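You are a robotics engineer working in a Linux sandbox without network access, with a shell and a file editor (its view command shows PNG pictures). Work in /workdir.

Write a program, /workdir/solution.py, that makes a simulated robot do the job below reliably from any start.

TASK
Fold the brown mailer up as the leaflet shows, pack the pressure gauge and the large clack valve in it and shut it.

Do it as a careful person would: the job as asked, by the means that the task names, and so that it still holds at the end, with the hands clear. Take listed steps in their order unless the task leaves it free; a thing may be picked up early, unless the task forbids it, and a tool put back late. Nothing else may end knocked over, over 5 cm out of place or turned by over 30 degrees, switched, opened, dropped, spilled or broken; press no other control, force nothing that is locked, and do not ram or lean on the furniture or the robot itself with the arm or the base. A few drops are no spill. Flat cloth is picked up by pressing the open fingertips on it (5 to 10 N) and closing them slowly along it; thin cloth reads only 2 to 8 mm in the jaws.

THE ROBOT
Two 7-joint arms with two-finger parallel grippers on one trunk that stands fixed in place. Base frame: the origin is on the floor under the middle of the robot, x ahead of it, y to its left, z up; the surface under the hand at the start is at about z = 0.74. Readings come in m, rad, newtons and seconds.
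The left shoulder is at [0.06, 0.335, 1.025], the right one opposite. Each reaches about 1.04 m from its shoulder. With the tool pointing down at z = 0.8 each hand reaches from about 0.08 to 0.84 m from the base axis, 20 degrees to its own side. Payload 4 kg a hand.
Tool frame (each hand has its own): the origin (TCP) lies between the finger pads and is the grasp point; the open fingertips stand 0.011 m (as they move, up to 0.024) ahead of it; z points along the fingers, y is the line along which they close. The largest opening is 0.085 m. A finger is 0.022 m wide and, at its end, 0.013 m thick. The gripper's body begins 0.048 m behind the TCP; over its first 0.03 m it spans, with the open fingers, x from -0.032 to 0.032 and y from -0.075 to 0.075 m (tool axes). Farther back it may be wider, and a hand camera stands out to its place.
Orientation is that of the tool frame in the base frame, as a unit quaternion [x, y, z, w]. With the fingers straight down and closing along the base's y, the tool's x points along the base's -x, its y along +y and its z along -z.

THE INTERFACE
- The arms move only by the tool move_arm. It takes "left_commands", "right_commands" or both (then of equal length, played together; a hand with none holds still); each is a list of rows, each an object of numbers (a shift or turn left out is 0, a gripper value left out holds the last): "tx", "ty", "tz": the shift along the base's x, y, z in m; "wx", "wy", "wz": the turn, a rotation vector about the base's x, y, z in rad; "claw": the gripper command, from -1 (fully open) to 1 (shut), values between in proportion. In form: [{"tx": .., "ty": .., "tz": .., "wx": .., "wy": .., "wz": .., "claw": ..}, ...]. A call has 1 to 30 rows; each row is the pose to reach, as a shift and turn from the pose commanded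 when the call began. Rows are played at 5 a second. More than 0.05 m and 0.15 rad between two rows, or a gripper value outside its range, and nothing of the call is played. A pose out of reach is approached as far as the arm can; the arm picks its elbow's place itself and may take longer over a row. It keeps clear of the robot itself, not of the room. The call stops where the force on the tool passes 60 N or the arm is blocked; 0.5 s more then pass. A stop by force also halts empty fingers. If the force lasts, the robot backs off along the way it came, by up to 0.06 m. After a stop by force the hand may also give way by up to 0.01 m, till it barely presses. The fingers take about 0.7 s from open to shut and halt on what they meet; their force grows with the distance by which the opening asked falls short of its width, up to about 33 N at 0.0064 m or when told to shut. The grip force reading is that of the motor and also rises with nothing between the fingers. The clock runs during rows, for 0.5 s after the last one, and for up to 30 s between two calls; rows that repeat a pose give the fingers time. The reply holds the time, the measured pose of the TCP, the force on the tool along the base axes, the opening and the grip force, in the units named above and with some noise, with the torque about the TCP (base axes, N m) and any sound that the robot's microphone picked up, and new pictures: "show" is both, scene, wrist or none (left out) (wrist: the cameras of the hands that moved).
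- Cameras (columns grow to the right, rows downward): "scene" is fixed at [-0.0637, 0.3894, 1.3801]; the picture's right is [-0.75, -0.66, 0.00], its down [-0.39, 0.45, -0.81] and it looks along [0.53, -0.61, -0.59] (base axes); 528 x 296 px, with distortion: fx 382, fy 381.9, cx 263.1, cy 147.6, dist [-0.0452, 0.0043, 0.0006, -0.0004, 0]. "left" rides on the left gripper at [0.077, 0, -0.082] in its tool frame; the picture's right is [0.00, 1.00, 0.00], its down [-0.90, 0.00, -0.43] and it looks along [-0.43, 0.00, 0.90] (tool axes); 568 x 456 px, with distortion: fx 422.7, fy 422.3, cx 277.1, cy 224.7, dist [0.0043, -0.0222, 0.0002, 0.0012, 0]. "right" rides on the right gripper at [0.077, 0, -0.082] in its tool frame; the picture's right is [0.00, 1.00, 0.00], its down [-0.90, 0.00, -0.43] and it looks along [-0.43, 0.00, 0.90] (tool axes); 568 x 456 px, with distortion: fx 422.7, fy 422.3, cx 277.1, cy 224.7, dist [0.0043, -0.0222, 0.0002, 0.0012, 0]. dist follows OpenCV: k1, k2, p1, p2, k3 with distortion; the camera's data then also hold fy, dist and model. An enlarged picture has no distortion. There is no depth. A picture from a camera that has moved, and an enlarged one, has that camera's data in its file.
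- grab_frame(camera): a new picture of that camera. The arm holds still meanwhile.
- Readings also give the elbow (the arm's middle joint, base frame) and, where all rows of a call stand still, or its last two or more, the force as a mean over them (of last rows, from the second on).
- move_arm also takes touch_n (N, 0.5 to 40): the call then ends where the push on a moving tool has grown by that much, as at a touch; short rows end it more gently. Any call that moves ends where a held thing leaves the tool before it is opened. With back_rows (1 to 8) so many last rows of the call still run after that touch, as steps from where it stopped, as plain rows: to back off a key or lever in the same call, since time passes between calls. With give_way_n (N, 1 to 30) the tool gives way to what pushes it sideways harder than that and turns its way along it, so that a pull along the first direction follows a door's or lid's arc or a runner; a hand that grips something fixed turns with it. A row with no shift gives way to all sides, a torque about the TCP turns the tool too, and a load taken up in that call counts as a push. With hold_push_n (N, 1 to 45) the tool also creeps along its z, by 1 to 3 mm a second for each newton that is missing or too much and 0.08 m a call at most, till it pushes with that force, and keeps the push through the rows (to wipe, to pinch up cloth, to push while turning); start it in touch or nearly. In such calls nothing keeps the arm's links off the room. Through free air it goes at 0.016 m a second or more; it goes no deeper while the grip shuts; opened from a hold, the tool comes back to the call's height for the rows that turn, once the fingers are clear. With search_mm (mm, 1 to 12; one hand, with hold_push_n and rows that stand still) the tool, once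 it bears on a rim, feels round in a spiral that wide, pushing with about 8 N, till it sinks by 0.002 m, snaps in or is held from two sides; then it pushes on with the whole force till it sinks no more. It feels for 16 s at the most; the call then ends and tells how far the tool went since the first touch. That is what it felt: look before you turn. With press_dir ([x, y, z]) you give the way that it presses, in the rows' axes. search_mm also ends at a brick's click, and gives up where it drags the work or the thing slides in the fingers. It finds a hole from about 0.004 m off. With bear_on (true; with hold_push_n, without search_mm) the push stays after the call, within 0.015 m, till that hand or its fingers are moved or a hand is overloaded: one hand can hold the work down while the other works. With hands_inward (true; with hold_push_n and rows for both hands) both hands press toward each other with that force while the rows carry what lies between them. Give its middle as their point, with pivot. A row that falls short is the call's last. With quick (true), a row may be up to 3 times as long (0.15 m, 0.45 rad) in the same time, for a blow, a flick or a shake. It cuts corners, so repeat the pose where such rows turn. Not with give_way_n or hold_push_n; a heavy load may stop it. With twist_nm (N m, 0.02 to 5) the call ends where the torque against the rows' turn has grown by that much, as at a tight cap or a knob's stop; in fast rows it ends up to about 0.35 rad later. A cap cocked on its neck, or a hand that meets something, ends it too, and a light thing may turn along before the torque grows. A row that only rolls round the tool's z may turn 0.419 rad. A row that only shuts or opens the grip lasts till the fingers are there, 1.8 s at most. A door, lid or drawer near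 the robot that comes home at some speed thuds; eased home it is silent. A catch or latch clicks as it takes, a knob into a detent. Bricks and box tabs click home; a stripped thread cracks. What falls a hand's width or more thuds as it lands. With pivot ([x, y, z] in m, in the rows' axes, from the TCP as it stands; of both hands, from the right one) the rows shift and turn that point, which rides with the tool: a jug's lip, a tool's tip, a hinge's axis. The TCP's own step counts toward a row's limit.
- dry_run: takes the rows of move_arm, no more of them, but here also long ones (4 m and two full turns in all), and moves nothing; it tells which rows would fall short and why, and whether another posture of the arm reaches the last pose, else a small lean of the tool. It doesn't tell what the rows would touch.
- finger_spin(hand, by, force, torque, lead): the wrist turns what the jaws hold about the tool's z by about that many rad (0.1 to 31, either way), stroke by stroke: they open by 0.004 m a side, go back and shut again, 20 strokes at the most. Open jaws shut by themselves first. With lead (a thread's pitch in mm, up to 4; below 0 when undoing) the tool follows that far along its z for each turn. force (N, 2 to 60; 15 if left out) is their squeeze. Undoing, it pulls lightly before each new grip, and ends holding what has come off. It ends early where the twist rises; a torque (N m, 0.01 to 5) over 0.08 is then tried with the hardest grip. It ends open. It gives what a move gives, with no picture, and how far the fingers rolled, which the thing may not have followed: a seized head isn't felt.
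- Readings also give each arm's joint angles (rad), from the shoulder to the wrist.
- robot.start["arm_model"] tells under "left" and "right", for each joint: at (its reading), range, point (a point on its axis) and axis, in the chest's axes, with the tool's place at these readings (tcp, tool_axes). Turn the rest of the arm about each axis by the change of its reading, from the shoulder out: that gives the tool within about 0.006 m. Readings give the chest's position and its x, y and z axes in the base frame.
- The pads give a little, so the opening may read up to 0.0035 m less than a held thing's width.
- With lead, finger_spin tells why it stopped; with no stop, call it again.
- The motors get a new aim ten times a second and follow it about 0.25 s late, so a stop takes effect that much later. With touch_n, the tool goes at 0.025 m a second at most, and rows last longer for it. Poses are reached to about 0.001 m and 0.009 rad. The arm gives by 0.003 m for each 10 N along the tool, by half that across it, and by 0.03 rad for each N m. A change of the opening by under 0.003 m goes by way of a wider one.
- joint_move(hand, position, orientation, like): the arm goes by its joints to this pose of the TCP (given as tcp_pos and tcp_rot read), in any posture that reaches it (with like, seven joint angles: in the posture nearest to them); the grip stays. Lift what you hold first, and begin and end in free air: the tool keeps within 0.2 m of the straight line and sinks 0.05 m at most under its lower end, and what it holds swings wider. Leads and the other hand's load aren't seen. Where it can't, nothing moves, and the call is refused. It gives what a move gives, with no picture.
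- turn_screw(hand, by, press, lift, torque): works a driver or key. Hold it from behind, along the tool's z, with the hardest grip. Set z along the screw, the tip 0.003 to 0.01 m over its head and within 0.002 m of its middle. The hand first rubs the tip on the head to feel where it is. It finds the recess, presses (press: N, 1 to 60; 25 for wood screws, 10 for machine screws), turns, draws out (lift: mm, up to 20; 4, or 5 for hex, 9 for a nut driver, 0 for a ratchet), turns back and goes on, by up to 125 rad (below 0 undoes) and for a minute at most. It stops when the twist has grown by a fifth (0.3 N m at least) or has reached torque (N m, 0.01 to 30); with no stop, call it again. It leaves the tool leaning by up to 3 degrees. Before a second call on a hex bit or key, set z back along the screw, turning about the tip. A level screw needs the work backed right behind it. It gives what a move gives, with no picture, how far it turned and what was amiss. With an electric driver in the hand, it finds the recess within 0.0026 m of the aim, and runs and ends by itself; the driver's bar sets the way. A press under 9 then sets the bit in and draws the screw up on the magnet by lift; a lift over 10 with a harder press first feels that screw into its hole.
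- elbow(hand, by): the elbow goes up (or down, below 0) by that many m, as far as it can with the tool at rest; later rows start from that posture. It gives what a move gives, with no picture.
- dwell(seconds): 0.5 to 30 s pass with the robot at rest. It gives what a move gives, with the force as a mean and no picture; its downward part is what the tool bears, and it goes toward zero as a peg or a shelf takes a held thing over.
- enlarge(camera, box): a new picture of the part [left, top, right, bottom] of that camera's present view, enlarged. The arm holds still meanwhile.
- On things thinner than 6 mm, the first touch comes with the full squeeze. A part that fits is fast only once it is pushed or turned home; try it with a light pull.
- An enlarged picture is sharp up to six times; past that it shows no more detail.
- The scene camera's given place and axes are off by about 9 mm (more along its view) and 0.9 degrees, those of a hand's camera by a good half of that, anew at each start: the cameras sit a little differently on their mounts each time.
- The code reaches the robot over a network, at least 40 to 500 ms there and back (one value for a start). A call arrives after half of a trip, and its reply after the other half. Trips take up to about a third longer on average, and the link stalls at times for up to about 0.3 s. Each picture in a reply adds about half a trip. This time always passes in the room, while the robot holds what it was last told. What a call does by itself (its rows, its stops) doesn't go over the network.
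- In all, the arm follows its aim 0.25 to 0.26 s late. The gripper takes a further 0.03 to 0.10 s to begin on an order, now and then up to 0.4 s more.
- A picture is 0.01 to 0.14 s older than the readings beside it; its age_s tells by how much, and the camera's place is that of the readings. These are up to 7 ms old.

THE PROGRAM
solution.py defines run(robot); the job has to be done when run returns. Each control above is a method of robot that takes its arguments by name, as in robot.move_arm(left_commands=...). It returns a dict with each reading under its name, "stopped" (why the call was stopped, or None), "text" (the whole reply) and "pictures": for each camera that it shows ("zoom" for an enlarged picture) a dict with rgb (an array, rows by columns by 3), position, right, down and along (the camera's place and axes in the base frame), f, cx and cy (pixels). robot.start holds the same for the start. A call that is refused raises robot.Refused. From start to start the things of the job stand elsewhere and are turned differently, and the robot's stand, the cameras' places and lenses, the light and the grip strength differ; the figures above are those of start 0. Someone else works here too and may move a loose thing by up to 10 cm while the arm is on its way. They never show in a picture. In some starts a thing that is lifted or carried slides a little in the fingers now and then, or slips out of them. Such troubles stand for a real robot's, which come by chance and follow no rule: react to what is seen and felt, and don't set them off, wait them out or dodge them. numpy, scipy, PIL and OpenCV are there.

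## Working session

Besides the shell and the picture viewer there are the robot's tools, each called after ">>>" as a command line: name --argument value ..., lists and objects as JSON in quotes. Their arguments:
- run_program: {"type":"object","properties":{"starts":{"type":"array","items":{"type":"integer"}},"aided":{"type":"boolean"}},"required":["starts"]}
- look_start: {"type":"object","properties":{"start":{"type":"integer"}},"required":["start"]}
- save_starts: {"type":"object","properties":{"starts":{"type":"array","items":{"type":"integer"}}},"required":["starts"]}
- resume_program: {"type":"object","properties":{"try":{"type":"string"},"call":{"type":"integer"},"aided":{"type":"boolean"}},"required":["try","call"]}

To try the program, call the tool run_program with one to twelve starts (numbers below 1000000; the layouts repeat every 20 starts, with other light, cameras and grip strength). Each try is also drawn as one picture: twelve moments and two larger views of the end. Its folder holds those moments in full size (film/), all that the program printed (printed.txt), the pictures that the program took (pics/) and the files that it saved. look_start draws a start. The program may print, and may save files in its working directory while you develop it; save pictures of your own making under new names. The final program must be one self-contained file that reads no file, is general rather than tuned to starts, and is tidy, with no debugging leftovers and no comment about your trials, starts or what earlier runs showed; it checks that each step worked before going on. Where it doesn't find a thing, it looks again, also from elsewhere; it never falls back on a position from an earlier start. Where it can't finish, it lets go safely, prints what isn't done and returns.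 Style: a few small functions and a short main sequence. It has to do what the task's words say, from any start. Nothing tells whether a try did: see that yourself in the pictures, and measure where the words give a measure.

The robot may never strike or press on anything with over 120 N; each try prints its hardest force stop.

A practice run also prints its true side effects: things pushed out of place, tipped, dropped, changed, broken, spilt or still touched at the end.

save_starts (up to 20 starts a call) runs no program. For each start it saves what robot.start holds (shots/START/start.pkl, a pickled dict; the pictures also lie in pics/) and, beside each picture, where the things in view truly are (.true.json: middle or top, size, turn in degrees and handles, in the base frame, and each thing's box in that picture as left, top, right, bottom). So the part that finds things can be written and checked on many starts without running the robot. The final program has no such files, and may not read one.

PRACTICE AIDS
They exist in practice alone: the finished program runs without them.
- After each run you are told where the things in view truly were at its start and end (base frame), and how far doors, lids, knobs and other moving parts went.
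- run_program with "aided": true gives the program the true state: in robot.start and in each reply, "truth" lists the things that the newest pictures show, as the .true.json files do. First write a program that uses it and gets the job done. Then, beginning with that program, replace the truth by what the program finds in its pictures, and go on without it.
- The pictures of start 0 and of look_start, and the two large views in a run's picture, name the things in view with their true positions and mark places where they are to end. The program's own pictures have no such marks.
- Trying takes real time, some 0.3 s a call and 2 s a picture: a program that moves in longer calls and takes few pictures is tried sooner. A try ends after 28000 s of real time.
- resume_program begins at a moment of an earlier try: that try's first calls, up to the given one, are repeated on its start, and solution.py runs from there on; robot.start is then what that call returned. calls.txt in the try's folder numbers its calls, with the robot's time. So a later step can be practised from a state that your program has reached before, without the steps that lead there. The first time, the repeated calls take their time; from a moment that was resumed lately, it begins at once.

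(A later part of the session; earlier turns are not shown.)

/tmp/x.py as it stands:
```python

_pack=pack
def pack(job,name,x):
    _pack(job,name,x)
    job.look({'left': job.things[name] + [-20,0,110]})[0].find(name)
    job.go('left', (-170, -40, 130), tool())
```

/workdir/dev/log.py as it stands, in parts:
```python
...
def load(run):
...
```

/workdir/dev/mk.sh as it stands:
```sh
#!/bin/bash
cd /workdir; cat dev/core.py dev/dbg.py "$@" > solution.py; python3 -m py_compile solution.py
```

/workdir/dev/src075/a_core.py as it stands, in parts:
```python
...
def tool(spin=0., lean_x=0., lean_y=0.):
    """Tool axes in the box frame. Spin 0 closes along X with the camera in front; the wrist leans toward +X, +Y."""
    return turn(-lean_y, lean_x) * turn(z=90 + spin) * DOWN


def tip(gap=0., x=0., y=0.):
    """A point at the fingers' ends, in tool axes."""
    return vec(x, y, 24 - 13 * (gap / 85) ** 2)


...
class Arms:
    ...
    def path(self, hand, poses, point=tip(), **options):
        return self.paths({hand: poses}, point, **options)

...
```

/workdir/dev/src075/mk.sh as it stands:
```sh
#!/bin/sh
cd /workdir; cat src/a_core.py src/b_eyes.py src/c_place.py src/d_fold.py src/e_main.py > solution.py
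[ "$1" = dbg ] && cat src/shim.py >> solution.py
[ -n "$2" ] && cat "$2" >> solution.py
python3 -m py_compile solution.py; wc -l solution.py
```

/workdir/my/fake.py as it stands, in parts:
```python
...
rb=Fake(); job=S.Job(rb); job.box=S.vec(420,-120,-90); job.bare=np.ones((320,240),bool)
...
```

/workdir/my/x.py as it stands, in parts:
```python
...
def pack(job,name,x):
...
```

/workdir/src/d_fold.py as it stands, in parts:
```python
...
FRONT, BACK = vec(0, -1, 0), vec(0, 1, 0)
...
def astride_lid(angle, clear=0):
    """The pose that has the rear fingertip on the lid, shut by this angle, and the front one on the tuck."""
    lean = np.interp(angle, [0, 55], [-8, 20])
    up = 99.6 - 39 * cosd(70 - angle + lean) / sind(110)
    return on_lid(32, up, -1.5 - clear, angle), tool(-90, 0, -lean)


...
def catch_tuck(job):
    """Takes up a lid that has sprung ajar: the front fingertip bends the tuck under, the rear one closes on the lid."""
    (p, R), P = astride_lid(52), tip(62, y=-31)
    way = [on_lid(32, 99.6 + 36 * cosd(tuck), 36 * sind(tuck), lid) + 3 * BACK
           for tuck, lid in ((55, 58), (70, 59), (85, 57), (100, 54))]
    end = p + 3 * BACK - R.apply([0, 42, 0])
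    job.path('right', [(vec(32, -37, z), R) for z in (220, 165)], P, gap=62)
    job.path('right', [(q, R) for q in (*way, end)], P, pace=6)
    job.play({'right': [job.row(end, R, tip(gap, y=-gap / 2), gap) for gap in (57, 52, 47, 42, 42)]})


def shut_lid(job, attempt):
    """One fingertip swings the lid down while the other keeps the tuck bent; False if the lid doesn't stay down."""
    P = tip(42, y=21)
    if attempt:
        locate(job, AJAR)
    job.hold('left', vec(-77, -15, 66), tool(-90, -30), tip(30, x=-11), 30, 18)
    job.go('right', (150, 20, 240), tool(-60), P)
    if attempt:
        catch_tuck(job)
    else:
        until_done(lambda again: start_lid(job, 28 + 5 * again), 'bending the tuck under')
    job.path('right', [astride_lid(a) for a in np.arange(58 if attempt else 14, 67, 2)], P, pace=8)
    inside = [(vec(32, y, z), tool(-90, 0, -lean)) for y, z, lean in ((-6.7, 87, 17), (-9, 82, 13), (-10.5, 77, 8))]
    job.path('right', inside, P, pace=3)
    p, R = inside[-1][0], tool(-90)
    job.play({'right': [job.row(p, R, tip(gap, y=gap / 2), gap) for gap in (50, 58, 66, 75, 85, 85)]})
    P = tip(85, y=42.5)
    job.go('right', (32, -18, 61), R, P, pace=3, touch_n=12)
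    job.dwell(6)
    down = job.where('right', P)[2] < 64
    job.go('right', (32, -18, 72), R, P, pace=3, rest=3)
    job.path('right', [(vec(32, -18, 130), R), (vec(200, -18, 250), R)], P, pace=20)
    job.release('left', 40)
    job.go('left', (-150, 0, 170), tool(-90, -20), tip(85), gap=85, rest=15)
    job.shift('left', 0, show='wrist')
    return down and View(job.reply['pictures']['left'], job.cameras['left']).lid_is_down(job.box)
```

```bash
cd /workdir && cat my/i6.py; python3 dev/log.py 082_start106 'shut_lid' 'L T' | cut -c1-170 | head -60; python3 dev/log.py 082_start101 'pack' 'L T' | cut -c1-200 | tail -32
```

```text
import sys; sys.path.insert(0,'/workdir/dev')
from log import *
for g in sys.argv[1:]:
  for r in sorted(glob.glob('/workdir/runs/'+g)):
    if not glob.glob(r+"/log.pkl"): continue
    L=load(r.split('/')[-1]); ks=[e['n'] for e in L if 'start_lid' in e['tag']]
    if not ks: continue
    es=[e for e in L[ks[0]-3:] if e['true'] is not None]
    b=es[0]['true']
    print(r[-12:],' '.join('%.1f,%.1f'%tuple(rel(b,e['true'])[1:]) for e in es[2:12]).replace('-0.0','0').replace('0.0','0'))
298 t728 shut:1120/shut_lid:1236/hold:204 L -130,-10,181.6 g29.8 f1,1,1 | T=54 L=-1
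299 t732 hold:204 L -85,-17,73.6 g29.8 f0,0,1 e1,-2,2 | L=-1 T=54
300 t733 hold:205 L -86,-15,63.2 g29.8 f-1,-1,1 e1,0,9 | L=-1 T=54 STOP touch
301 t735 hold:207 L -84,-15,63.4 g30.8 f-4,-2,18 | L=-1 T=54
302 t738 shut_lid:1237 R 161,0,249.4 g84.8 f0,-1,0 | L=-1 T=54
303 t740 start_lid:1056 R 32,80,215.5 g54.0 f-1,1,0 e0,1,2 | T=54 L=-1
304 t742 start_lid:1057 R 32,56,151.4 g54.6 f0,0,5 e0,-1,2 | T=108 L=6
305 t745 start_lid:1058 R 32,18,139.7 g43.0 f1,0,4 | T=110 L=15
306 t746 shut_lid:1240 R 32,-4,140.1 g85.2 f-1,1,0 | T=60 L=8
307 t752 spoil:1209 R 31,-42,75.9 g85.2 f1,1,3 e-1,-1,2 | T=60 L=61
308 t754 spoil:1211 R 32,-54,72.6 g85.2 f0,0,2 e0,-2,1 | T=60 L=74
309 t756 spoil:1213 R 31,-58,66.2 g85.9 f1,3,11 e-1,2,5 | T=33 L=85
310 t763 dwell:200 L -84,-15,63.2 g30.4 f-2,-1,18 R 31,-58,65.7 g85.2 f1,3,10 | T=30 L=86
311 t764 spoil:1215 R 33,-61,73.1 g85.2 f0,1,1 | T=47 L=80
312 t768 spoil:1216 R 201,-60,251.3 g84.7 f0,1,0 | L=52 T=47
313 t769 release:212 L -84,-17,98.0 g30.0 f1,0,0 e0,-2,-10 | L=52 T=47
314 t770 release:214 L -114,-15,136.6 g30.0 f-1,0,0 e0,2,-1 | T=47 L=52
315 t771 look:483 L -116,-16,209.6 g30.0 f0,0,1 R 200,-60,250.9 g84.7 f0,0,1 | T=47 L=52
316 t778 look:484 L -155,-26,220.3 g85.3 f0,0,-1 R 167,-47,220.5 g84.7 f0,0,0 | T=47 L=52
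317 t782 look:484 L -174,-32,219.3 g85.3 f0,0,0 R 167,-47,220.5 g84.7 f1,1,0 | T=47 L=52
318 t783 look:485 L -174,-32,219.2 g85.3 f0,1,0 R 167,-47,220.5 g84.7 f0,0,0 | T=47 L=52 FIT 0.95 err 0.0,-0.1,-0.1 FIT 0.96 err 0.0,-0.1,-0.1 FIT 0.50 err 0.0,11.2,0.0
319 t791 hold:204 L -130,-7,180.8 g44.5 f-1,0,1 | T=47 L=52
320 t796 hold:204 L -88,-13,69.1 g44.5 f-1,0,1 e-1,2,-2 | L=52 T=47
321 t797 hold:205 L -87,-14,62.8 g44.5 f0,0,1 e-1,2,8 | L=52 T=47 STOP touch
322 t799 hold:207 L -86,-13,62.3 g45.5 f-5,-4,29 | L=52 T=47
323 t801 catch:1221 R 159,0,250.8 g84.7 f0,0,1 e-1,-2,1 | L=52 T=47
324 t804 catch:1225 R 31,-32,175.9 g62.1 f0,0,0 | T=47 L=52
325 t807 catch:1227 R 31,-20,98.0 g62.4 f0,-2,1 | T=94 L=57
326 t809 catch:1228 R 31,-1,104.7 g62.4 f-3,-3,1 | T=113 L=55 box1,1,0.1
327 t810 catch:1229 R 32,-14,99.4 g33.8 f1,1,0 | T=112 L=60 box1,1,-0.0
328 t812 catch:1230 R 32,-16,94.7 g33.6 f2,-2,2 | T=111 L=64 box1,1,-0.0
329 t813 catch:1232 R 32,-40,85.7 g85.3 f1,0,0 | T=93 L=68 box1,1,-0.0
330 t815 spoil:1209 R 32,-41,75.4 g85.3 f0,1,3 | T=93 L=72 box1,1,0.1
331 t817 spoil:1211 R 32,-53,71.7 g85.3 f0,1,2 | T=91 L=83 box1,1,0.1
332 t818 spoil:1213 R 32,-60,62.6 g85.3 f0,0,3 | T=83 L=95 box1,1,0.1
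333 t825 dwell:200 L -85,-12,62.0 g44.9 f-3,-2,27 R 32,-60,62.3 g85.3 f1,0,2 | T=83 L=96 box2,1,0.0
334 t827 spoil:1215 R 32,-61,73.0 g85.3 f0,0,-1 | T=83 L=96 box2,1,0.0
335 t830 spoil:1216 R 201,-61,252.2 g85.3 f-1,-1,0 e1,-1,2 | L=95 T=83 box2,1,-0.1
336 t832 release:212 L -87,-14,69.8 g44.1 f1,0,0 e-2,-2,-37 | L=95 T=83 box2,1,-0.1 STOP row 3 (left hand): the held thing left the tool; the commanded p
337 t833 release:212 L -85,-13,105.1 g44.1 f0,0,-1 | L=95 T=83 box2,1,-0.1
338 t834 release:214 L -118,-11,147.2 g44.1 f0,0,0 e-3,1,2 | L=95 T=83 box2,1,-0.1
339 t835 look:483 L -116,-13,213.7 g44.1 f1,0,1 e-1,-1,2 R 201,-61,251.1 g85.3 f0,-1,0 | L=95 T=83 box2,1,-0.1
340 t842 look:484 L -153,-27,220.7 g85.3 f0,0,0 R 168,-47,221.7 g85.3 f0,-1,0 e0,-1,2 | box2,1,-0.1
341 t846 look:484 L -172,-34,220.4 g85.3 f-1,0,-1 R 168,-47,221.7 g85.3 f0,1,0 e1,-1,2 | box2,1,-0.1
342 t846 look:485 L -172,-34,220.5 g85.3 f0,0,0 R 168,-47,221.7 g85.3 f0,0,0 e0,-1,2 | L=95 box2,1,-0.1 FIT 0.60 err -0.6,12.9,0.7 FIT 0.97 err -0.4,0.1,0.0 FIT 0.61 err 
343 t854 hold:204 L -130,-7,182.0 g44.0 f1,0,0 | L=95 T=83
344 t859 hold:204 L -89,-14,71.2 g44.0 f0,1,-1 e-2,1,0 | L=95 T=83
345 t860 hold:205 L -89,-14,62.0 g44.0 f0,0,1 e-2,1,8 | L=95 T=83 STOP touch
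346 t862 hold:207 L -87,-14,61.7 g45.2 f-5,-4,28 | L=95 T=83
347 t864 catch:1221 R 160,1,248.9 g85.3 f0,1,0 | L=95 T=83
348 t867 catch:1225 R 33,-36,173.5 g62.3 f0,0,0 e1,4,0 | L=95 T=83
349 t872 catch:1227 R 32,-24,102.0 g62.3 f0,-1,1 | L=95 T=84
350 t874 catch:1228 R 31,-2,107.4 g62.3 f0,1,-1 | L=95 T=84 box2,1,-0.6
351 t876 catch:1229 R 32,-13,103.8 g39.9 f-1,0,0 | L=95 T=84 box2,1,-0.7
352 t877 catch:1230 R 32,-18,93.7 g39.9 f0,0,0 | L=95 T=84 box2,1,-0.6
353 t879 catch:1232 R 32,-39,84.7 g84.7 f0,0,0 | L=95 T=84 box3,1,-0.8
354 t881 spoil:1209 R 31,-41,74.9 g84.7 f0,-1,0 | T=84 L=95 box3,1,-0.8
355 t882 spoil:1211 R 32,-53,71.4 g84.7 f-1,0,-1 | T=84 L=95 box3,1,-0.8
356 t884 spoil:1213 R 31,-61,62.8 g85.4 f1,0,1 | T=83 L=95 box3,1,-0.8
357 t891 dwell:200 L -87,-12,60.3 g42.8 f-5,-1,28 R 32,-61,62.6 g85.4 f1,1,1 | T=83 L=95 box3,1,-0.7
206 t512 look:485 L -168,-44,221.6 g85.0 f1,0,0 R 169,-36,218.2 g85.4 f0,-1,-1 e-3,0,-2 | T=1 L=0 box4,2,0.2 FIT 0.95 err -0.1,0.8,0.0 FIT 0.95 err -0.1,0.8,0.0 FIT 0.95 err -0.1,0.8,0.0
207 t515 look:483 L -172,-46,221.5 g85.0 f1,0,0 | T=1 L=0
208 t518 look:484 L -357,279,109.1 g85.0 f0,1,-1 e0,2,-1 | T=1 L=0
209 t519 look:485 L -357,279,108.4 g85.0 f0,0,0 e0,2,-2 | T=1 L=0 FIND press 0.76 off 13,10
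210 t520 look:483 L -355,279,110.0 g85.0 f0,0,0 | T=1 L=0
211 t521 look:484 L -327,273,109.5 g85.0 f1,0,1 e3,0,0 | T=1 L=0
212 t522 look:485 L -327,273,109.5 g85.0 f0,0,0 e2,0,0 | T=1 L=0 FIND press 0.76 off 13,17
213 t529 pick:568 L -312,388,95.8 g85.0 f0,-1,1 e0,0,3 | T=1 L=0
214 t530 pick:568 L -313,386,45.2 g85.0 f-2,-4,6 e-1,-2,7 | T=1 L=0
215 t531 pick:569 L -312,385,42.2 g85.0 f-2,-3,3 e0,-3,25 | T=1 L=0 STOP touch
216 t533 pick:573 L -312,385,42.9 g85.0 f-1,-3,2 | T=1 L=0
217 t534 look:483 L -313,385,109.0 g85.0 f1,0,0 | T=1 L=0
218 t540 look:484 L -330,275,110.7 g85.0 f1,0,0 e0,3,1 | T=1 L=0
219 t541 look:485 L -330,275,110.5 g85.0 f0,0,0 e0,3,0 | T=1 L=0 FIND press 0.36 off 56,8
220 t543 look:483 L -329,274,259.7 g85.0 f1,0,-1 | T=1 L=0
221 t545 look:484 L -341,218,260.4 g85.0 f0,-1,0 | T=1 L=0
222 t546 look:485 L -341,218,260.2 g85.0 f0,0,0 | T=1 L=0 FIND press 0.74 off 11,6
223 t547 look:483 L -341,218,260.3 g85.0 f0,0,0 | T=1 L=0
224 t550 look:484 L -383,278,107.7 g85.0 f0,0,1 e2,-3,-2 | T=1 L=0
225 t550 look:485 L -383,278,107.5 g85.0 f-1,0,-1 e2,-3,-2 | T=1 L=0 FIND press 0.35 off 256,78
226 t553 look:483 L -379,279,289.9 g85.0 f0,-1,0 e4,1,-10 | T=1 L=0 TEXT left hand OOR: row 6 (row 6: joint 4 at its end (1 is at the shoulder); short by 0.012 m and 0.0 rad)
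227 t557 look:484 L -324,-155,301.1 g85.0 f1,0,1 e-3,-1,1 | T=1 L=0
228 t558 look:485 L -324,-155,301.1 g85.0 f0,1,0 e-3,-1,1 | T=1 L=0 FIND press 0.41 off 312,46
229 t561 look:483 L -324,-155,301.1 g85.0 f0,0,0 | T=1 L=0
230 t563 look:484 L -324,66,298.6 g85.0 f-1,-1,0 e1,1,-1 | T=1 L=0
231 t564 look:485 L -324,66,298.8 g85.0 f0,0,0 | T=1 L=0 FIND press 0.52 off 306,-42
232 t566 look:483 L -324,66,300.1 g85.0 f0,0,1 | T=1 L=0
233 t568 look:484 L -126,70,301.5 g85.0 f0,0,-1 | T=1 L=0
234 t569 look:485 L -126,70,301.7 g85.0 f0,0,0 e-1,1,2 | T=1 L=0 FIND press 0.43 off 419,-58
235 t572 look:483 L -126,70,301.7 g85.0 f0,0,1 | T=1 L=0
236 t574 look:484 L -122,-150,299.4 g85.0 f0,0,0 | T=1 L=0
237 t575 look:485 L -122,-150,299.3 g85.0 f0,0,0 | T=1 L=0 FIND press 0.46 off 430,18
```

```bash
cd /workdir && cat my/x078.py | sed -n '/def shut_lid/,$p'; ls my | tail -12; cat dev/summ.py
```

```text
def shut_lid(job,attempt):
    if attempt:
        r=_shut(job,attempt); show(job,'attempt %d %s'%(attempt,r),'L T'); return r
    P = tip(42, y=21)
    job.hold('left', vec(-77, -15, 66), tool(-90, -30), tip(30, x=-11), 30, 18)
    job.go('right', (150, 20, 240), tool(-60), P)
    until_done(lambda again: start_lid(job, 28 + 5 * again), 'bending the tuck under')
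    p,R=astride_lid(12)
    job.play({'right': [job.row(p, R, tip(gap, y=gap / 2), gap) for gap in (50, 58, 66, 75, 85, 85)]}); show(job,'open','L T')
    P=tip(85,y=42.5)
    job.path('right', [astride_lid(a) for a in np.arange(14, 67, 2)], P, pace=8, may_stop=True); show(job,'66','L T')
    inside = [(vec(32, y, z), tool(-90, 0, -lean)) for y, z, lean in ((-6.7, 87, 17), (-9, 82, 13), (-10.5, 77, 8))]
    job.path('right', inside, P, pace=3, may_stop=True); show(job,'in','L T')
    R=tool(-90)
    job.go('right', (32, -18, 61), R, P, pace=3, touch_n=12)
    job.dwell(6); show(job,'press','L T')
    down = job.where('right', P)[2] < 64
    job.go('right', (32, -18, 72), R, P, pace=3, rest=3)
    job.path('right', [(vec(32, -18, 130), R), (vec(200, -18, 250), R)], P, pace=20)
    job.release('left', 40)
    job.go('left', (-150, 0, 170), tool(-90, -20), tip(85), gap=85, rest=15)
    job.shift('left', 0, show='wrist')
    r=down and View(job.reply['pictures']['left'], job.cameras['left']).lid_is_down(job.box)
    show(job,'attempt 0 %s %s'%(down,r),'L T')
    return r
i4.py
i5.py
i6.py
i7.py
lay.py
scenes0.png
scenes1.png
state.py
v106.png
x.py
x076.py
x078.py
"""summ.py RUNS... : per step: calls, max force of the working hand, max box offset, key angles at its end"""
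import sys; sys.path.insert(0,'/workdir/dev')
from log import *
def step(e):
    s=[x.split(':')[0] for x in e['stack'] if x.split(':')[0] not in SKIP] or ['?']
    for k in ('park','slide','pack','bend_flaps','grip_flaps','square_left_wing','square_walls','fold_ears','fold_tuck','fold_wing'):
        if k in s: return k
    return s[0] if 'set_out' not in s else 'survey'
AB=dict(crease_back=('cb','B'),raise_front=('rf','F'),raise_back=('rb','F B L'),fold_ears=('ears','F B lfe lbe rfe rbe'),square_walls=('sq','F B'),bend_flaps=('bend','lt li rt ri'),square_left_wing=('nudge','lw rw'),grip_flaps=('pinch','lt rt'),raise_sides=('sides','F B lt rt li ri'),latch_side=('latch','F B lt li rt ri'),pack=('pack',''),fold_wing=('wing','lw rw'),fold_tuck=('tuck','T L'),fold_flaps=('fl',''),shut_lid=('shut','L T F'),park=('park',''),slide=('slide',''),survey=('sv',''))
for run in sys.argv[1:]:
    for r in sorted(glob.glob('/workdir/runs/'+run)):
        L=load(r.split('/')[-1]); groups=[]
        for e in L:
            k=step(e)
            if k not in AB or 'locate' in e['tag'] and k=='survey' and groups: continue
            if not groups or groups[-1][0]!=k: groups.append((k,[]))
            groups[-1][1].append(e)
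        o=r.split('/')[-1]+':'
        for k,es in groups:
            if k in('survey','fold_flaps'): continue
            f=max(norm(e[h+'_ft_force']) for e in es for h in (e['want'] or []) if not e['opts'].get('bear_on')) if any(e['want'] for e in es) else 0
            d=[rel(e['box'],e['true']) for e in es[-3:] if e['true'] is not None]
            o+=' %s[%d]'%(AB[k][0],es[0]['n'])+(' f%.0f'%f if f>19 else '')+(' off%.0f,%.0f,%.0f'%tuple(d[-1]) if d and norm(d[-1])>4.5 and k not in('slide','survey','crease_back') else '')
            a=[es[-1]['A'].get(n) for n in AB[k][1].split()]; o+=(' '+'/'.join('%.0f'%v if v is not None else '?' for v in a) if a else '')
            n=sum('out of reach' in e['text'] for e in es); o+=' OOR%d'%n if n else ''
        print(o.replace('-0','0'))
```

```bash
cd /workdir && python3 - <<'E'
import sys; sys.path.insert(0,'dev')
from log import *
for run in ('082_start101','082_start109'):
    L=load(run); last=None; print(run)
    for e in L:
        t=e['T'].get('pressure gauge')
        if t:
            c=np.round(1000*np.array(t['centre']))
            if last is None or norm(c-last)>3: print(' ',e['n'],e['tag'][-60:],c,t['yaw'],'tcp',np.round(1000*np.array(e['left_tcp_pos']))); last=c
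E
python3 dev/log.py 082_start101 188-206 'L' | cut -c1-170;  python3 dev/log.py 082_start109 'pack' 'L' | grep -E 'FIND|pick|carry' | cut -c1-150 | head -50
```

```text
082_start101
  1 unwind:126 [436. 228. 748.] -113.0 tcp [ 450.  280. 1090.]
  199 pack:1204/carry:584/pick:572 [436. 228. 773.] -114.0 tcp [445. 224. 790.]
  200 pack:1204/carry:586 [814. 182. 769.] -103.0 tcp [816. 181. 788.]
  201 pack:1204/carry:588 [814. 181. 753.] -103.0 tcp [817. 181. 772.]
  202 pack:1204/carry:590 [813. 181. 748.] -104.0 tcp [816. 181. 773.]
  214 pack:1206/pack:972/carry:584/pick:568 [853. 216. 748.] -103.0 tcp [816. 182. 796.]
  215 pack:1206/pack:972/carry:584/pick:569 [879. 238. 748.] -102.0 tcp [816. 182. 792.]
082_start109
  1 unwind:126 [433. 112. 748.] -154.0 tcp [ 450.  280. 1091.]
  48 crease_back:753/set_out:684/park:615/carry:584/pick:570 [436. 114. 748.] -156.0 tcp [438. 109. 765.]
  49 crease_back:753/set_out:684/park:615/carry:584/pick:572 [436. 114. 774.] -156.0 tcp [439. 108. 790.]
  50 crease_back:753/set_out:684/park:615/carry:586 [678.  94. 772.] 79.0 tcp [672.  96. 788.]
  51 crease_back:753/set_out:684/park:615/carry:588 [678.  94. 749.] 79.0 tcp [672.  95. 766.]
  244 pack:1204/carry:584/pick:572 [679.  96. 773.] 75.0 tcp [672.  98. 791.]
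  245 pack:1204/carry:586 [792.  54. 772.] 64.0 tcp [780.  59. 787.]
  246 pack:1204/carry:588 [792.  53. 755.] 64.0 tcp [781.  58. 770.]
  247 pack:1204/carry:590 [792.  53. 748.] 62.0 tcp [781.  58. 771.]
  258 pack:1206/pack:972/carry:584/pick:568 [873.  28. 748.] 61.0 tcp [784.  60. 786.]
188 t475 latch_side:952/jaws:892 R 79,-9,7.6 g21.4 f0,0,0 | L=0 box4,2,0.2
189 t477 jaws:892 R 78,-7,79.4 g21.4 f0,0,0 | L=0 box4,2,0.2
190 t478 latch_side:954 R 79,-8,75.5 g0.0 f-1,0,0 | L=0 box4,2,0.2
191 t479 latch_side:955 R 79,-8,63.4 g0.0 f0,-2,10 e-1,0,3 | L=0 box4,2,0.2
192 t481 latch_side:956 R 189,-9,129.1 g0.0 f1,0,1 | box4,2,0.2
193 t482 pack:1204/carry:581/sight:546/look:483 L -190,-8,129.2 g0.0 f-1,0,0 | box4,2,0.2
194 t483 look:484 L -344,-10,108.5 g85.3 f1,0,0 | L=0 box4,2,0.1
195 t484 look:485 L -344,-11,108.5 g85.3 f0,0,0 e1,-1,-2 | L=0 box4,2,0.1 FIND press 0.84 off 9,0
196 t491 pick:568 L -344,12,33.1 g63.9 f1,0,1 | L=0 box4,2,0.1
197 t493 pick:569 L -344,12,8.9 g63.9 f0,0,-1 | L=0 box4,2,0.1
198 t495 pick:570 L -344,11,4.6 g37.3 f0,-1,0 | L=0 box4,2,0.1
199 t496 pick:572 L -344,12,29.0 g37.3 f0,0,-1 | L=0 box4,2,0.1
200 t500 carry:586 L -308,391,28.2 g37.3 f0,0,0 e-3,0,0 | L=0 box4,2,0.1
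201 t501 carry:588 L -308,392,11.9 g37.3 f-1,0,0 e-3,0,8 | L=0 box4,2,0.1 STOP touch
202 t502 carry:590 L -308,391,14.0 g45.9 f0,0,0 | L=0 box4,2,0.1
203 t504 carry:591 L -306,391,98.7 g45.9 f0,0,0 e3,0,0 | L=0 box4,2,0.1
204 t505 look:483 L -305,393,211.4 g45.9 f0,-1,-1 e3,2,0 R 185,-8,204.8 g0.0 f0,0,0 e-5,0,-3 | L=0 box4,2,0.1
205 t512 look:484 L -168,-44,221.4 g85.0 f0,-1,0 R 169,-36,218.2 g85.4 f1,0,0 e-3,0,-2 | L=0 box4,2,0.2
237 t622 pack:1204/carry:581/sight:546/look:483 L -190,-8,129.5 g0.3 f0,-1,0 | box4,3,-0.2
239 t625 look:485 L -224,217,109.0 g84.6 f1,0,0 | L=1 box4,3,-0.2 FIND press 0.83 off 7,1
240 t632 pick:568 L -229,234,89.8 g64.4 f0,0,0 e-1,-2,2 | L=1 box4,2,-0.2
241 t633 pick:568 L -229,236,34.8 g64.4 f0,0,1 | L=1 box4,3,-0.2
242 t635 pick:569 L -229,235,10.0 g64.4 f0,0,0 | L=1 box4,3,-0.2
243 t636 pick:570 L -229,235,5.6 g37.7 f0,0,0 e0,-1,2 | L=1 box4,3,-0.2
244 t638 pick:572 L -229,236,29.7 g37.7 f-1,0,-1 | L=1 box4,3,-0.2
245 t640 carry:586 L -192,352,27.2 g37.7 f0,0,0 | L=1 box4,2,-0.2
246 t642 carry:588 L -191,353,10.0 g37.7 f0,0,-1 e0,0,5 | L=1 box4,2,-0.2 STOP touch
247 t643 carry:590 L -191,352,12.3 g46.5 f0,0,1 | L=1 box4,2,-0.2
248 t645 carry:591 L -192,352,97.9 g46.5 f0,0,0 | L=1 box4,2,-0.2
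254 t660 look:485 L -248,239,111.0 g85.3 f0,0,1 | L=1 FIND press 0.75 off 5,14
257 t663 look:485 L -231,234,110.3 g85.3 f0,0,-1 | L=1 FIND press 0.76 off 4,6
258 t670 pick:568 L -200,347,36.3 g85.3 f0,0,0 | L=1
259 t672 pick:569 L -200,348,15.8 g85.3 f0,1,0 | L=1
260 t674 pick:570 L -199,352,4.0 g0.0 f0,-1,1 | L=1
261 t676 pick:573 L -201,348,15.1 g85.2 f1,0,0 e-1,0,-2 | L=1
264 t684 look:485 L -230,234,108.7 g85.2 f0,0,1 | L=1 FIND press 0.36 off 207,72
267 t690 look:485 L -248,181,260.4 g85.2 f0,1,0 | L=1 FIND press 0.72 off 3,15
270 t695 look:485 L -234,237,110.5 g85.2 f-1,-1,-1 e0,2,0 | L=1 FIND press 0.34 off 212,-37
273 t703 look:485 L -314,-167,298.2 g85.2 f-1,0,0 | L=1 FIND press 0.41 off 388,-85
276 t709 look:485 L -326,52,299.5 g85.2 f0,0,-1 | L=1 FIND press 0.51 off 328,-64
279 t715 look:485 L -127,64,300.9 g85.2 f0,0,0 | L=1 FIND press 0.51 off 185,11
282 t721 look:485 L -114,-156,300.4 g85.2 f0,0,0 | L=1 FIND press 0.41 off 455,39
```

View /workdir/runs/082_start101/film.png

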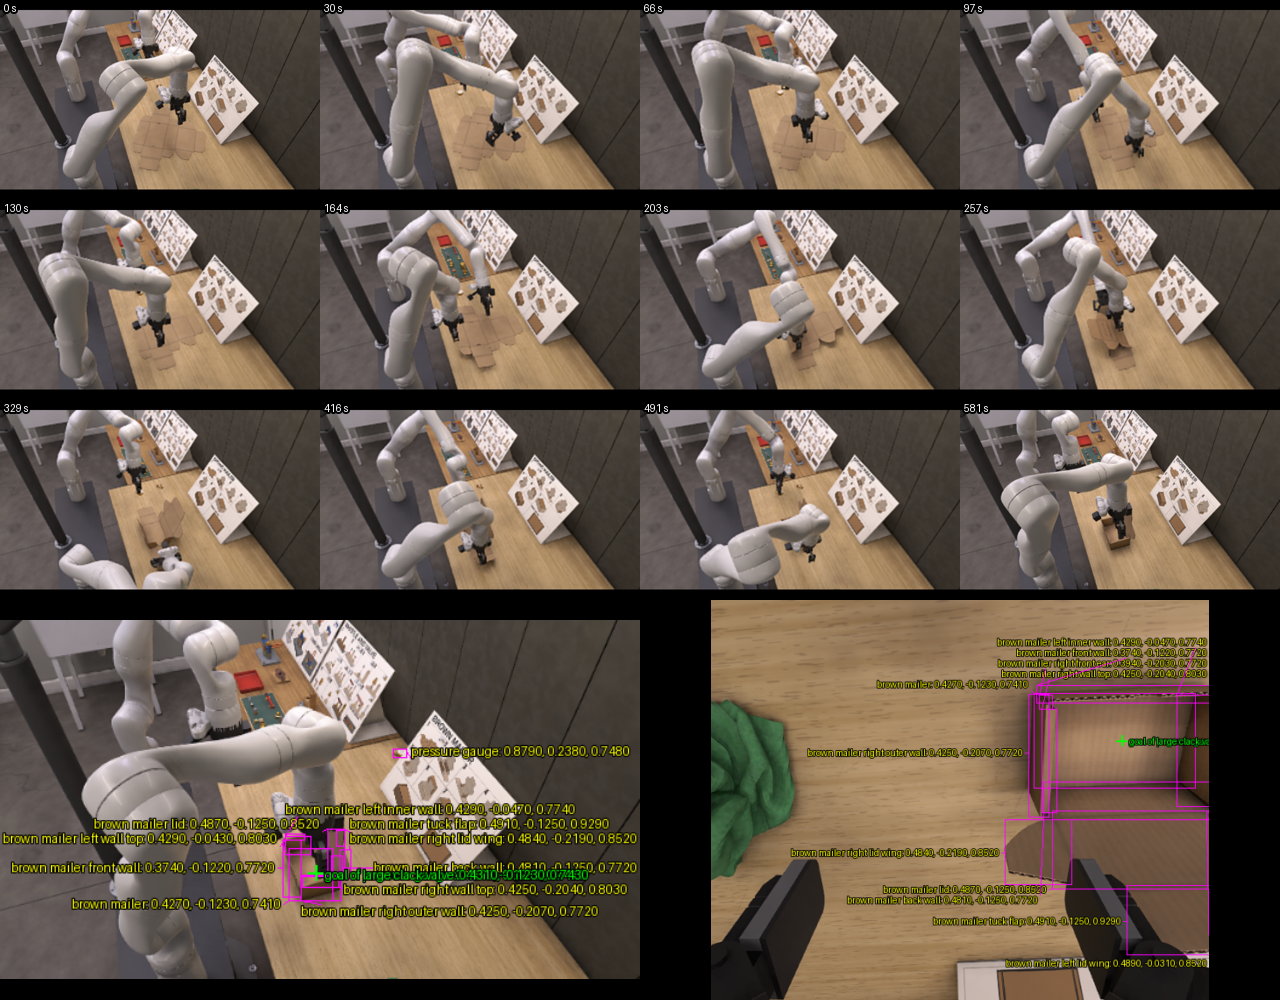

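```bash
cd /workdir && python3 my/i6.py '076_*' '073_*' '082_*' 2>&1 | cut -c1-140
python3 - <<'E'
s=open('src/d_fold.py').read()
s=s.replace("    end = p + 3 * BACK - R.apply([0, 42, 0])\n","    end = p - R.apply([0, 34, 0])\n")
s=s.replace("""for gap in (57, 52, 47, 42, 42)]})
""","""for gap in (56, 50, 45, 39, 34, 34)]})
    job.path('right', [astride_lid(a) for a in np.arange(54, 63, 2)], tip(34, y=17), pace=8)
""")
s=s.replace("np.arange(58 if attempt else 14, 67, 2)], P, pace=8)","np.arange(64 if attempt else 14, 67, 2)], P, gap=42, pace=8)")
s=s.replace("tool(-90, -30), tip(30, x=-11), 30, 18)","tool(-90, -30), tip(44, x=-11), 44, 28)")
open('src/d_fold.py','w').write(s)
E
sed -n '/^def catch_tuck/,$p' src/d_fold.py; sed -n '1,/def shut_lid/p' my/x078.py | head -20
```

```text
/076_start78 0,0.1 0.3,0.2 0.3,0.2 0.3,0.2 0.3,0.2 0.5,0 0.5,0 0.7,0 0.7,0 0.4,-0.1
/076_start86 0,0 0,0 0,0 -0.1,0 -0.1,-0.1 -0.3,-0.6 -0.3,-0.6 -0.4,-0.6 -0.4,-0.6 -0.2,-0.5
/076_start95 0,0 0.1,0.1 0.1,0.1 0.3,0.1 0.3,0.1 0,0 0.2,-0.2 0.5,-0.2 0.5,-0.2 0.5,-0.1
/076_start96 0.4,-0.3 0.4,-0.3 0.4,-0.3 0.5,-0.2 0.5,-0.2 0.2,-0.7 0.2,-0.7 0.3,-0.8 0.3,-0.8 0.3,-0.7
/076_start97 0.5,0.1 0.5,0.1 0.7,-0.1 0.6,-0.1 0.6,-0.1 0.5,-0.1 0.5,-0.1 0.4,-0.2 0.4,-0.2 0.7,-0.1
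/076_start98 0,0 0.3,0.2 0.5,0 0.6,0 0.6,0 0.4,-0.1 0.4,-0.1 0.4,-0.1 0.4,-0.1 0.7,-0.1
/076_start99 0.2,-0.2 0.2,-0.2 0.2,-0.2 0.7,0.1 0.7,0.1 0.2,0 0.3,0 0.5,-0.1 0.5,-0.1 0.5,-0.1
/073_start78 0,0 0,0 0.7,0.7 1.1,0.9 1.1,0.9 1.1,0.9 1.1,0.9 1.1,0.9 1.0,0.8 1.0,0.8
/073_start79 0,0 0,0 0.6,-0.1 0.6,-0.1 0.5,-0.2 0.5,-0.2 0.5,-0.2 0.5,-0.2 0.2,-0.8 0.2,-0.7
/073_start80 0,0 0,0 0,0 0,0 0,0 0,0 0.2,-0.3 0.6,-0.2 0.7,-0.1 0.7,-0.1
/073_start81 0,0 0,0 -0.1,0 -0.1,0 -0.1,0 -0.1,0 -0.1,0 0.2,-0.3 0.2,-0.3 1.0,-0.8
/073_start82 0,0 0.1,-0.3 0.5,-0.3 0.5,-0.3 0.5,-0.3 0.5,-0.3 0.1,-0.4 0.5,-0.3 0.5,-0.3 0.4,-0.3
/073_start83 0,-0.1 0,-0.1 -0.1,-0.2 -0.1,-0.2 -0.1,-0.2 -0.1,-0.2 -0.1,-0.2 0.1,-0.4 0.1,-0.4 0.1,-0.3
/073_start84 0.2,-0.2 0.2,-0.2 0.7,0 0.7,0 0,-0.7 0,-0.8 0,-0.8 0,-0.8 0.1,-0.7 0.1,-0.7
/073_start85 0,0 0,0 0.3,0 0.3,0 0.3,0 0.3,0 -0.1,-0.1 0.6,-0.1 0.6,-0.1 0.5,-0.1
/073_start86 0,0 0,0.1 0.4,0.1 0.4,0.1 0.4,0.1 0.4,0.1 0.4,0.1 0.4,0.1 0.4,0.2 0.7,-0.1
/073_start88 0,0 0,0 0,-0.1 0,-0.1 0,-0.1 0,-0.1 -0.3,-0.7 -0.2,-0.5 -0.2,-0.5 -0.2,-0.5
/073_start89 0,0 0,0 -0.2,-0.2 -0.2,-0.2 -0.2,-0.2 -0.1,0 -0.1,0 0.1,-0.2 0.1,-0.2 0.2,-0.2
/073_start92 0,0 0,0 0.4,0.2 0.4,0.2 0.4,0.2 0.4,0.2 0.4,0.2 0.1,-0.4 0.3,-0.6 0.2,-0.6
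082_start103 0.3,0.1 0.7,-0.1 0.7,-0.1 0.6,-0.2 0.2,-0.3 0.2,-0.3 0.2,-0.3 0.2,-0.3 0.2,-0.3 0.1,-0.5
082_start106 0.2,-0.1 0.2,0 0.2,0 0.1,0 0.1,0 0.1,0 0.1,0 -0.3,-0.1 -0.3,-0.1 -0.4,-0.2
/082_start66 0,0 0,0 0.5,0.1 0.1,0.1 -0.2,-0.5 -0.2,-0.5 -0.5,-0.6 -0.6,-0.7 -0.6,-0.7 -0.5,-0.7
/082_start78 0.2,-0.2 0.2,-0.2 0.2,-0.2 0.2,-0.2 0.2,-0.3 0.2,-0.3 0.2,-0.3 -0.2,-0.4 -0.2,-0.4 -0.1,-0.4
/082_start86 0.5,-0.1 0.5,-0.1 0.5,-0.1 0.5,-0.1 0.6,-0.1 0.5,-0.1 0.5,-0.1 0.2,-0.7 0.2,-0.7 0.3,-0.6
/082_start92 0.6,0.3 0.6,0.3 0.6,0.3 0.5,0.2 0.1,0.1 0.1,0.1 0.1,0.1 -0.2,-0.5 -0.2,-0.5 -0.2,-0.5
def catch_tuck(job):
    """Takes up a lid that has sprung ajar: the front fingertip bends the tuck under, the rear one closes on the lid."""
    (p, R), P = astride_lid(52), tip(62, y=-31)
    way = [on_lid(32, 99.6 + 36 * cosd(tuck), 36 * sind(tuck), lid) + 3 * BACK
           for tuck, lid in ((55, 58), (70, 59), (85, 57), (100, 54))]
    end = p - R.apply([0, 34, 0])
    job.path('right', [(vec(32, -37, z), R) for z in (220, 165)], P, gap=62)
    job.path('right', [(q, R) for q in (*way, end)], P, pace=6)
    job.play({'right': [job.row(end, R, tip(gap, y=-gap / 2), gap) for gap in (56, 50, 45, 39, 34, 34)]})
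    job.path('right', [astride_lid(a) for a in np.arange(54, 63, 2)], tip(34, y=17), pace=8)


def shut_lid(job, attempt):
    """One fingertip swings the lid down while the other keeps the tuck bent; False if the lid doesn't stay down."""
    P = tip(42, y=21)
    if attempt:
        locate(job, AJAR)
    job.hold('left', vec(-77, -15, 66), tool(-90, -30), tip(44, x=-11), 44, 28)
    job.go('right', (150, 20, 240), tool(-60), P)
    if attempt:
        catch_tuck(job)
    else:
        until_done(lambda again: start_lid(job, 28 + 5 * again), 'bending the tuck under')
    job.path('right', [astride_lid(a) for a in np.arange(64 if attempt else 14, 67, 2)], P, gap=42, pace=8)
    inside = [(vec(32, y, z), tool(-90, 0, -lean)) for y, z, lean in ((-6.7, 87, 17), (-9, 82, 13), (-10.5, 77, 8))]
    job.path('right', inside, P, pace=3)
    p, R = inside[-1][0], tool(-90)
    job.play({'right': [job.row(p, R, tip(gap, y=gap / 2), gap) for gap in (50, 58, 66, 75, 85, 85)]})
    P = tip(85, y=42.5)
    job.go('right', (32, -18, 61), R, P, pace=3, touch_n=12)
    job.dwell(6)
    down = job.where('right', P)[2] < 64
    job.go('right', (32, -18, 72), R, P, pace=3, rest=3)
    job.path('right', [(vec(32, -18, 130), R), (vec(200, -18, 250), R)], P, pace=20)
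    job.release('left', 40)
    job.go('left', (-150, 0, 170), tool(-90, -20), tip(85), gap=85, rest=15)
    job.shift('left', 0, show='wrist')
    return down and View(job.reply['pictures']['left'], job.cameras['left']).lid_is_down(job.box)
_F=open('probe.txt','w')
def show(job,tag,keys='B L T',hand='right'):
    A={_SHORT.get(x['name'][13:]):x.get('now') for x in job.reply.get('truth') or []}
    print(tag,'f%.0f,%.0f'%(*job.force(hand)[1:],),' '.join('%s=%.0f'%(k,A[k]) for k in keys.split() if k in A),job.reply['stopped'] and 'STOP' or '',file=_F,flush=True,end='|')
def raise_back(job):
    R, P, rest = tool(-180), tip(x=-11), BACK_CREASED['back']
    def at(a):
        if a > 90:
            return on_wall(0.4 * a - 76, BACK, a, np.interp(a, [106, 113, 124, 130], [205, 150, 75, 50])), R
        return vec(-40, 51.5, 1.5 - np.interp(a, [rest, rest + 10, 88], [34, 28, 8])) + arc(BACK, 211, a), R
    pin_flap(job, -1, FRONT_UP)
    job.path('right', [(vec(60, 100, 160), tool(-90)), *[(vec(-40, 274, z), tool(-180, 0, -8)) for z in (130, 18)],
                       (vec(-40, 260, 18), R)], P, gap=0)
    job.path('right', [at(a) for a in [*np.linspace(rest, 30, 8), *np.linspace(32, 90, 24),94,98]], P); show(job,'98')
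    for a in (102,106,108,109.5,111,113,115,117,120,123,128):
        job.path('right', [at(a)], P, pace=4, may_stop=True); show(job,'%g'%a)
    felt=overbend(job, -22, BACK, R); show(job,'over')
    job.path('right', [at(a) for a in (140, 128, 124, 113, 106, 97, 90)]
             + [(vec(-40, 170, z), R) for z in (205, 260)], P); show(job,'off')
    job.path('right', [(vec(150, 170, 260), tool(-120, 20)), (vec(220, 0, 150), tool(-90, 45))])
```

```bash
cd /workdir && cp my/x.py my/x082.py && { sed -n '1,4p' my/x078.py; echo "_shut=shut_lid"; sed -n '/^def shut_lid/,$p' my/x078.py | sed 's/tip(30, x=-11), 30, 18/tip(44, x=-11), 44, 28/'; } > my/x.py && src/mk.sh dbg my/x.py && cat > my/fake2.py <<'E'
exec(open('/workdir/my/fake.py').read().split("rb.minw=.037")[0])
rb.minw=.037; S.pack(job,'pressure gauge',26); rb.minw=0
for a in (0,1):
    try: (getattr(S,'_shut',S.shut_lid))(job,a)
    except KeyError as e: print('reached the picture',e)
    except Exception as e: import traceback; traceback.print_exc()
E
python3 my/fake2.py 2>&1 | tail -8
```

```text
1219 solution.py
numpy/_core/fromnumeric.py:3860: RuntimeWarning: Mean of empty slice.
  return _methods._mean(a, axis=axis, dtype=dtype,
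numpy/_core/_methods.py:144: RuntimeWarning: invalid value encountered in divide
  ret = ret.dtype.type(ret / rcount)
```

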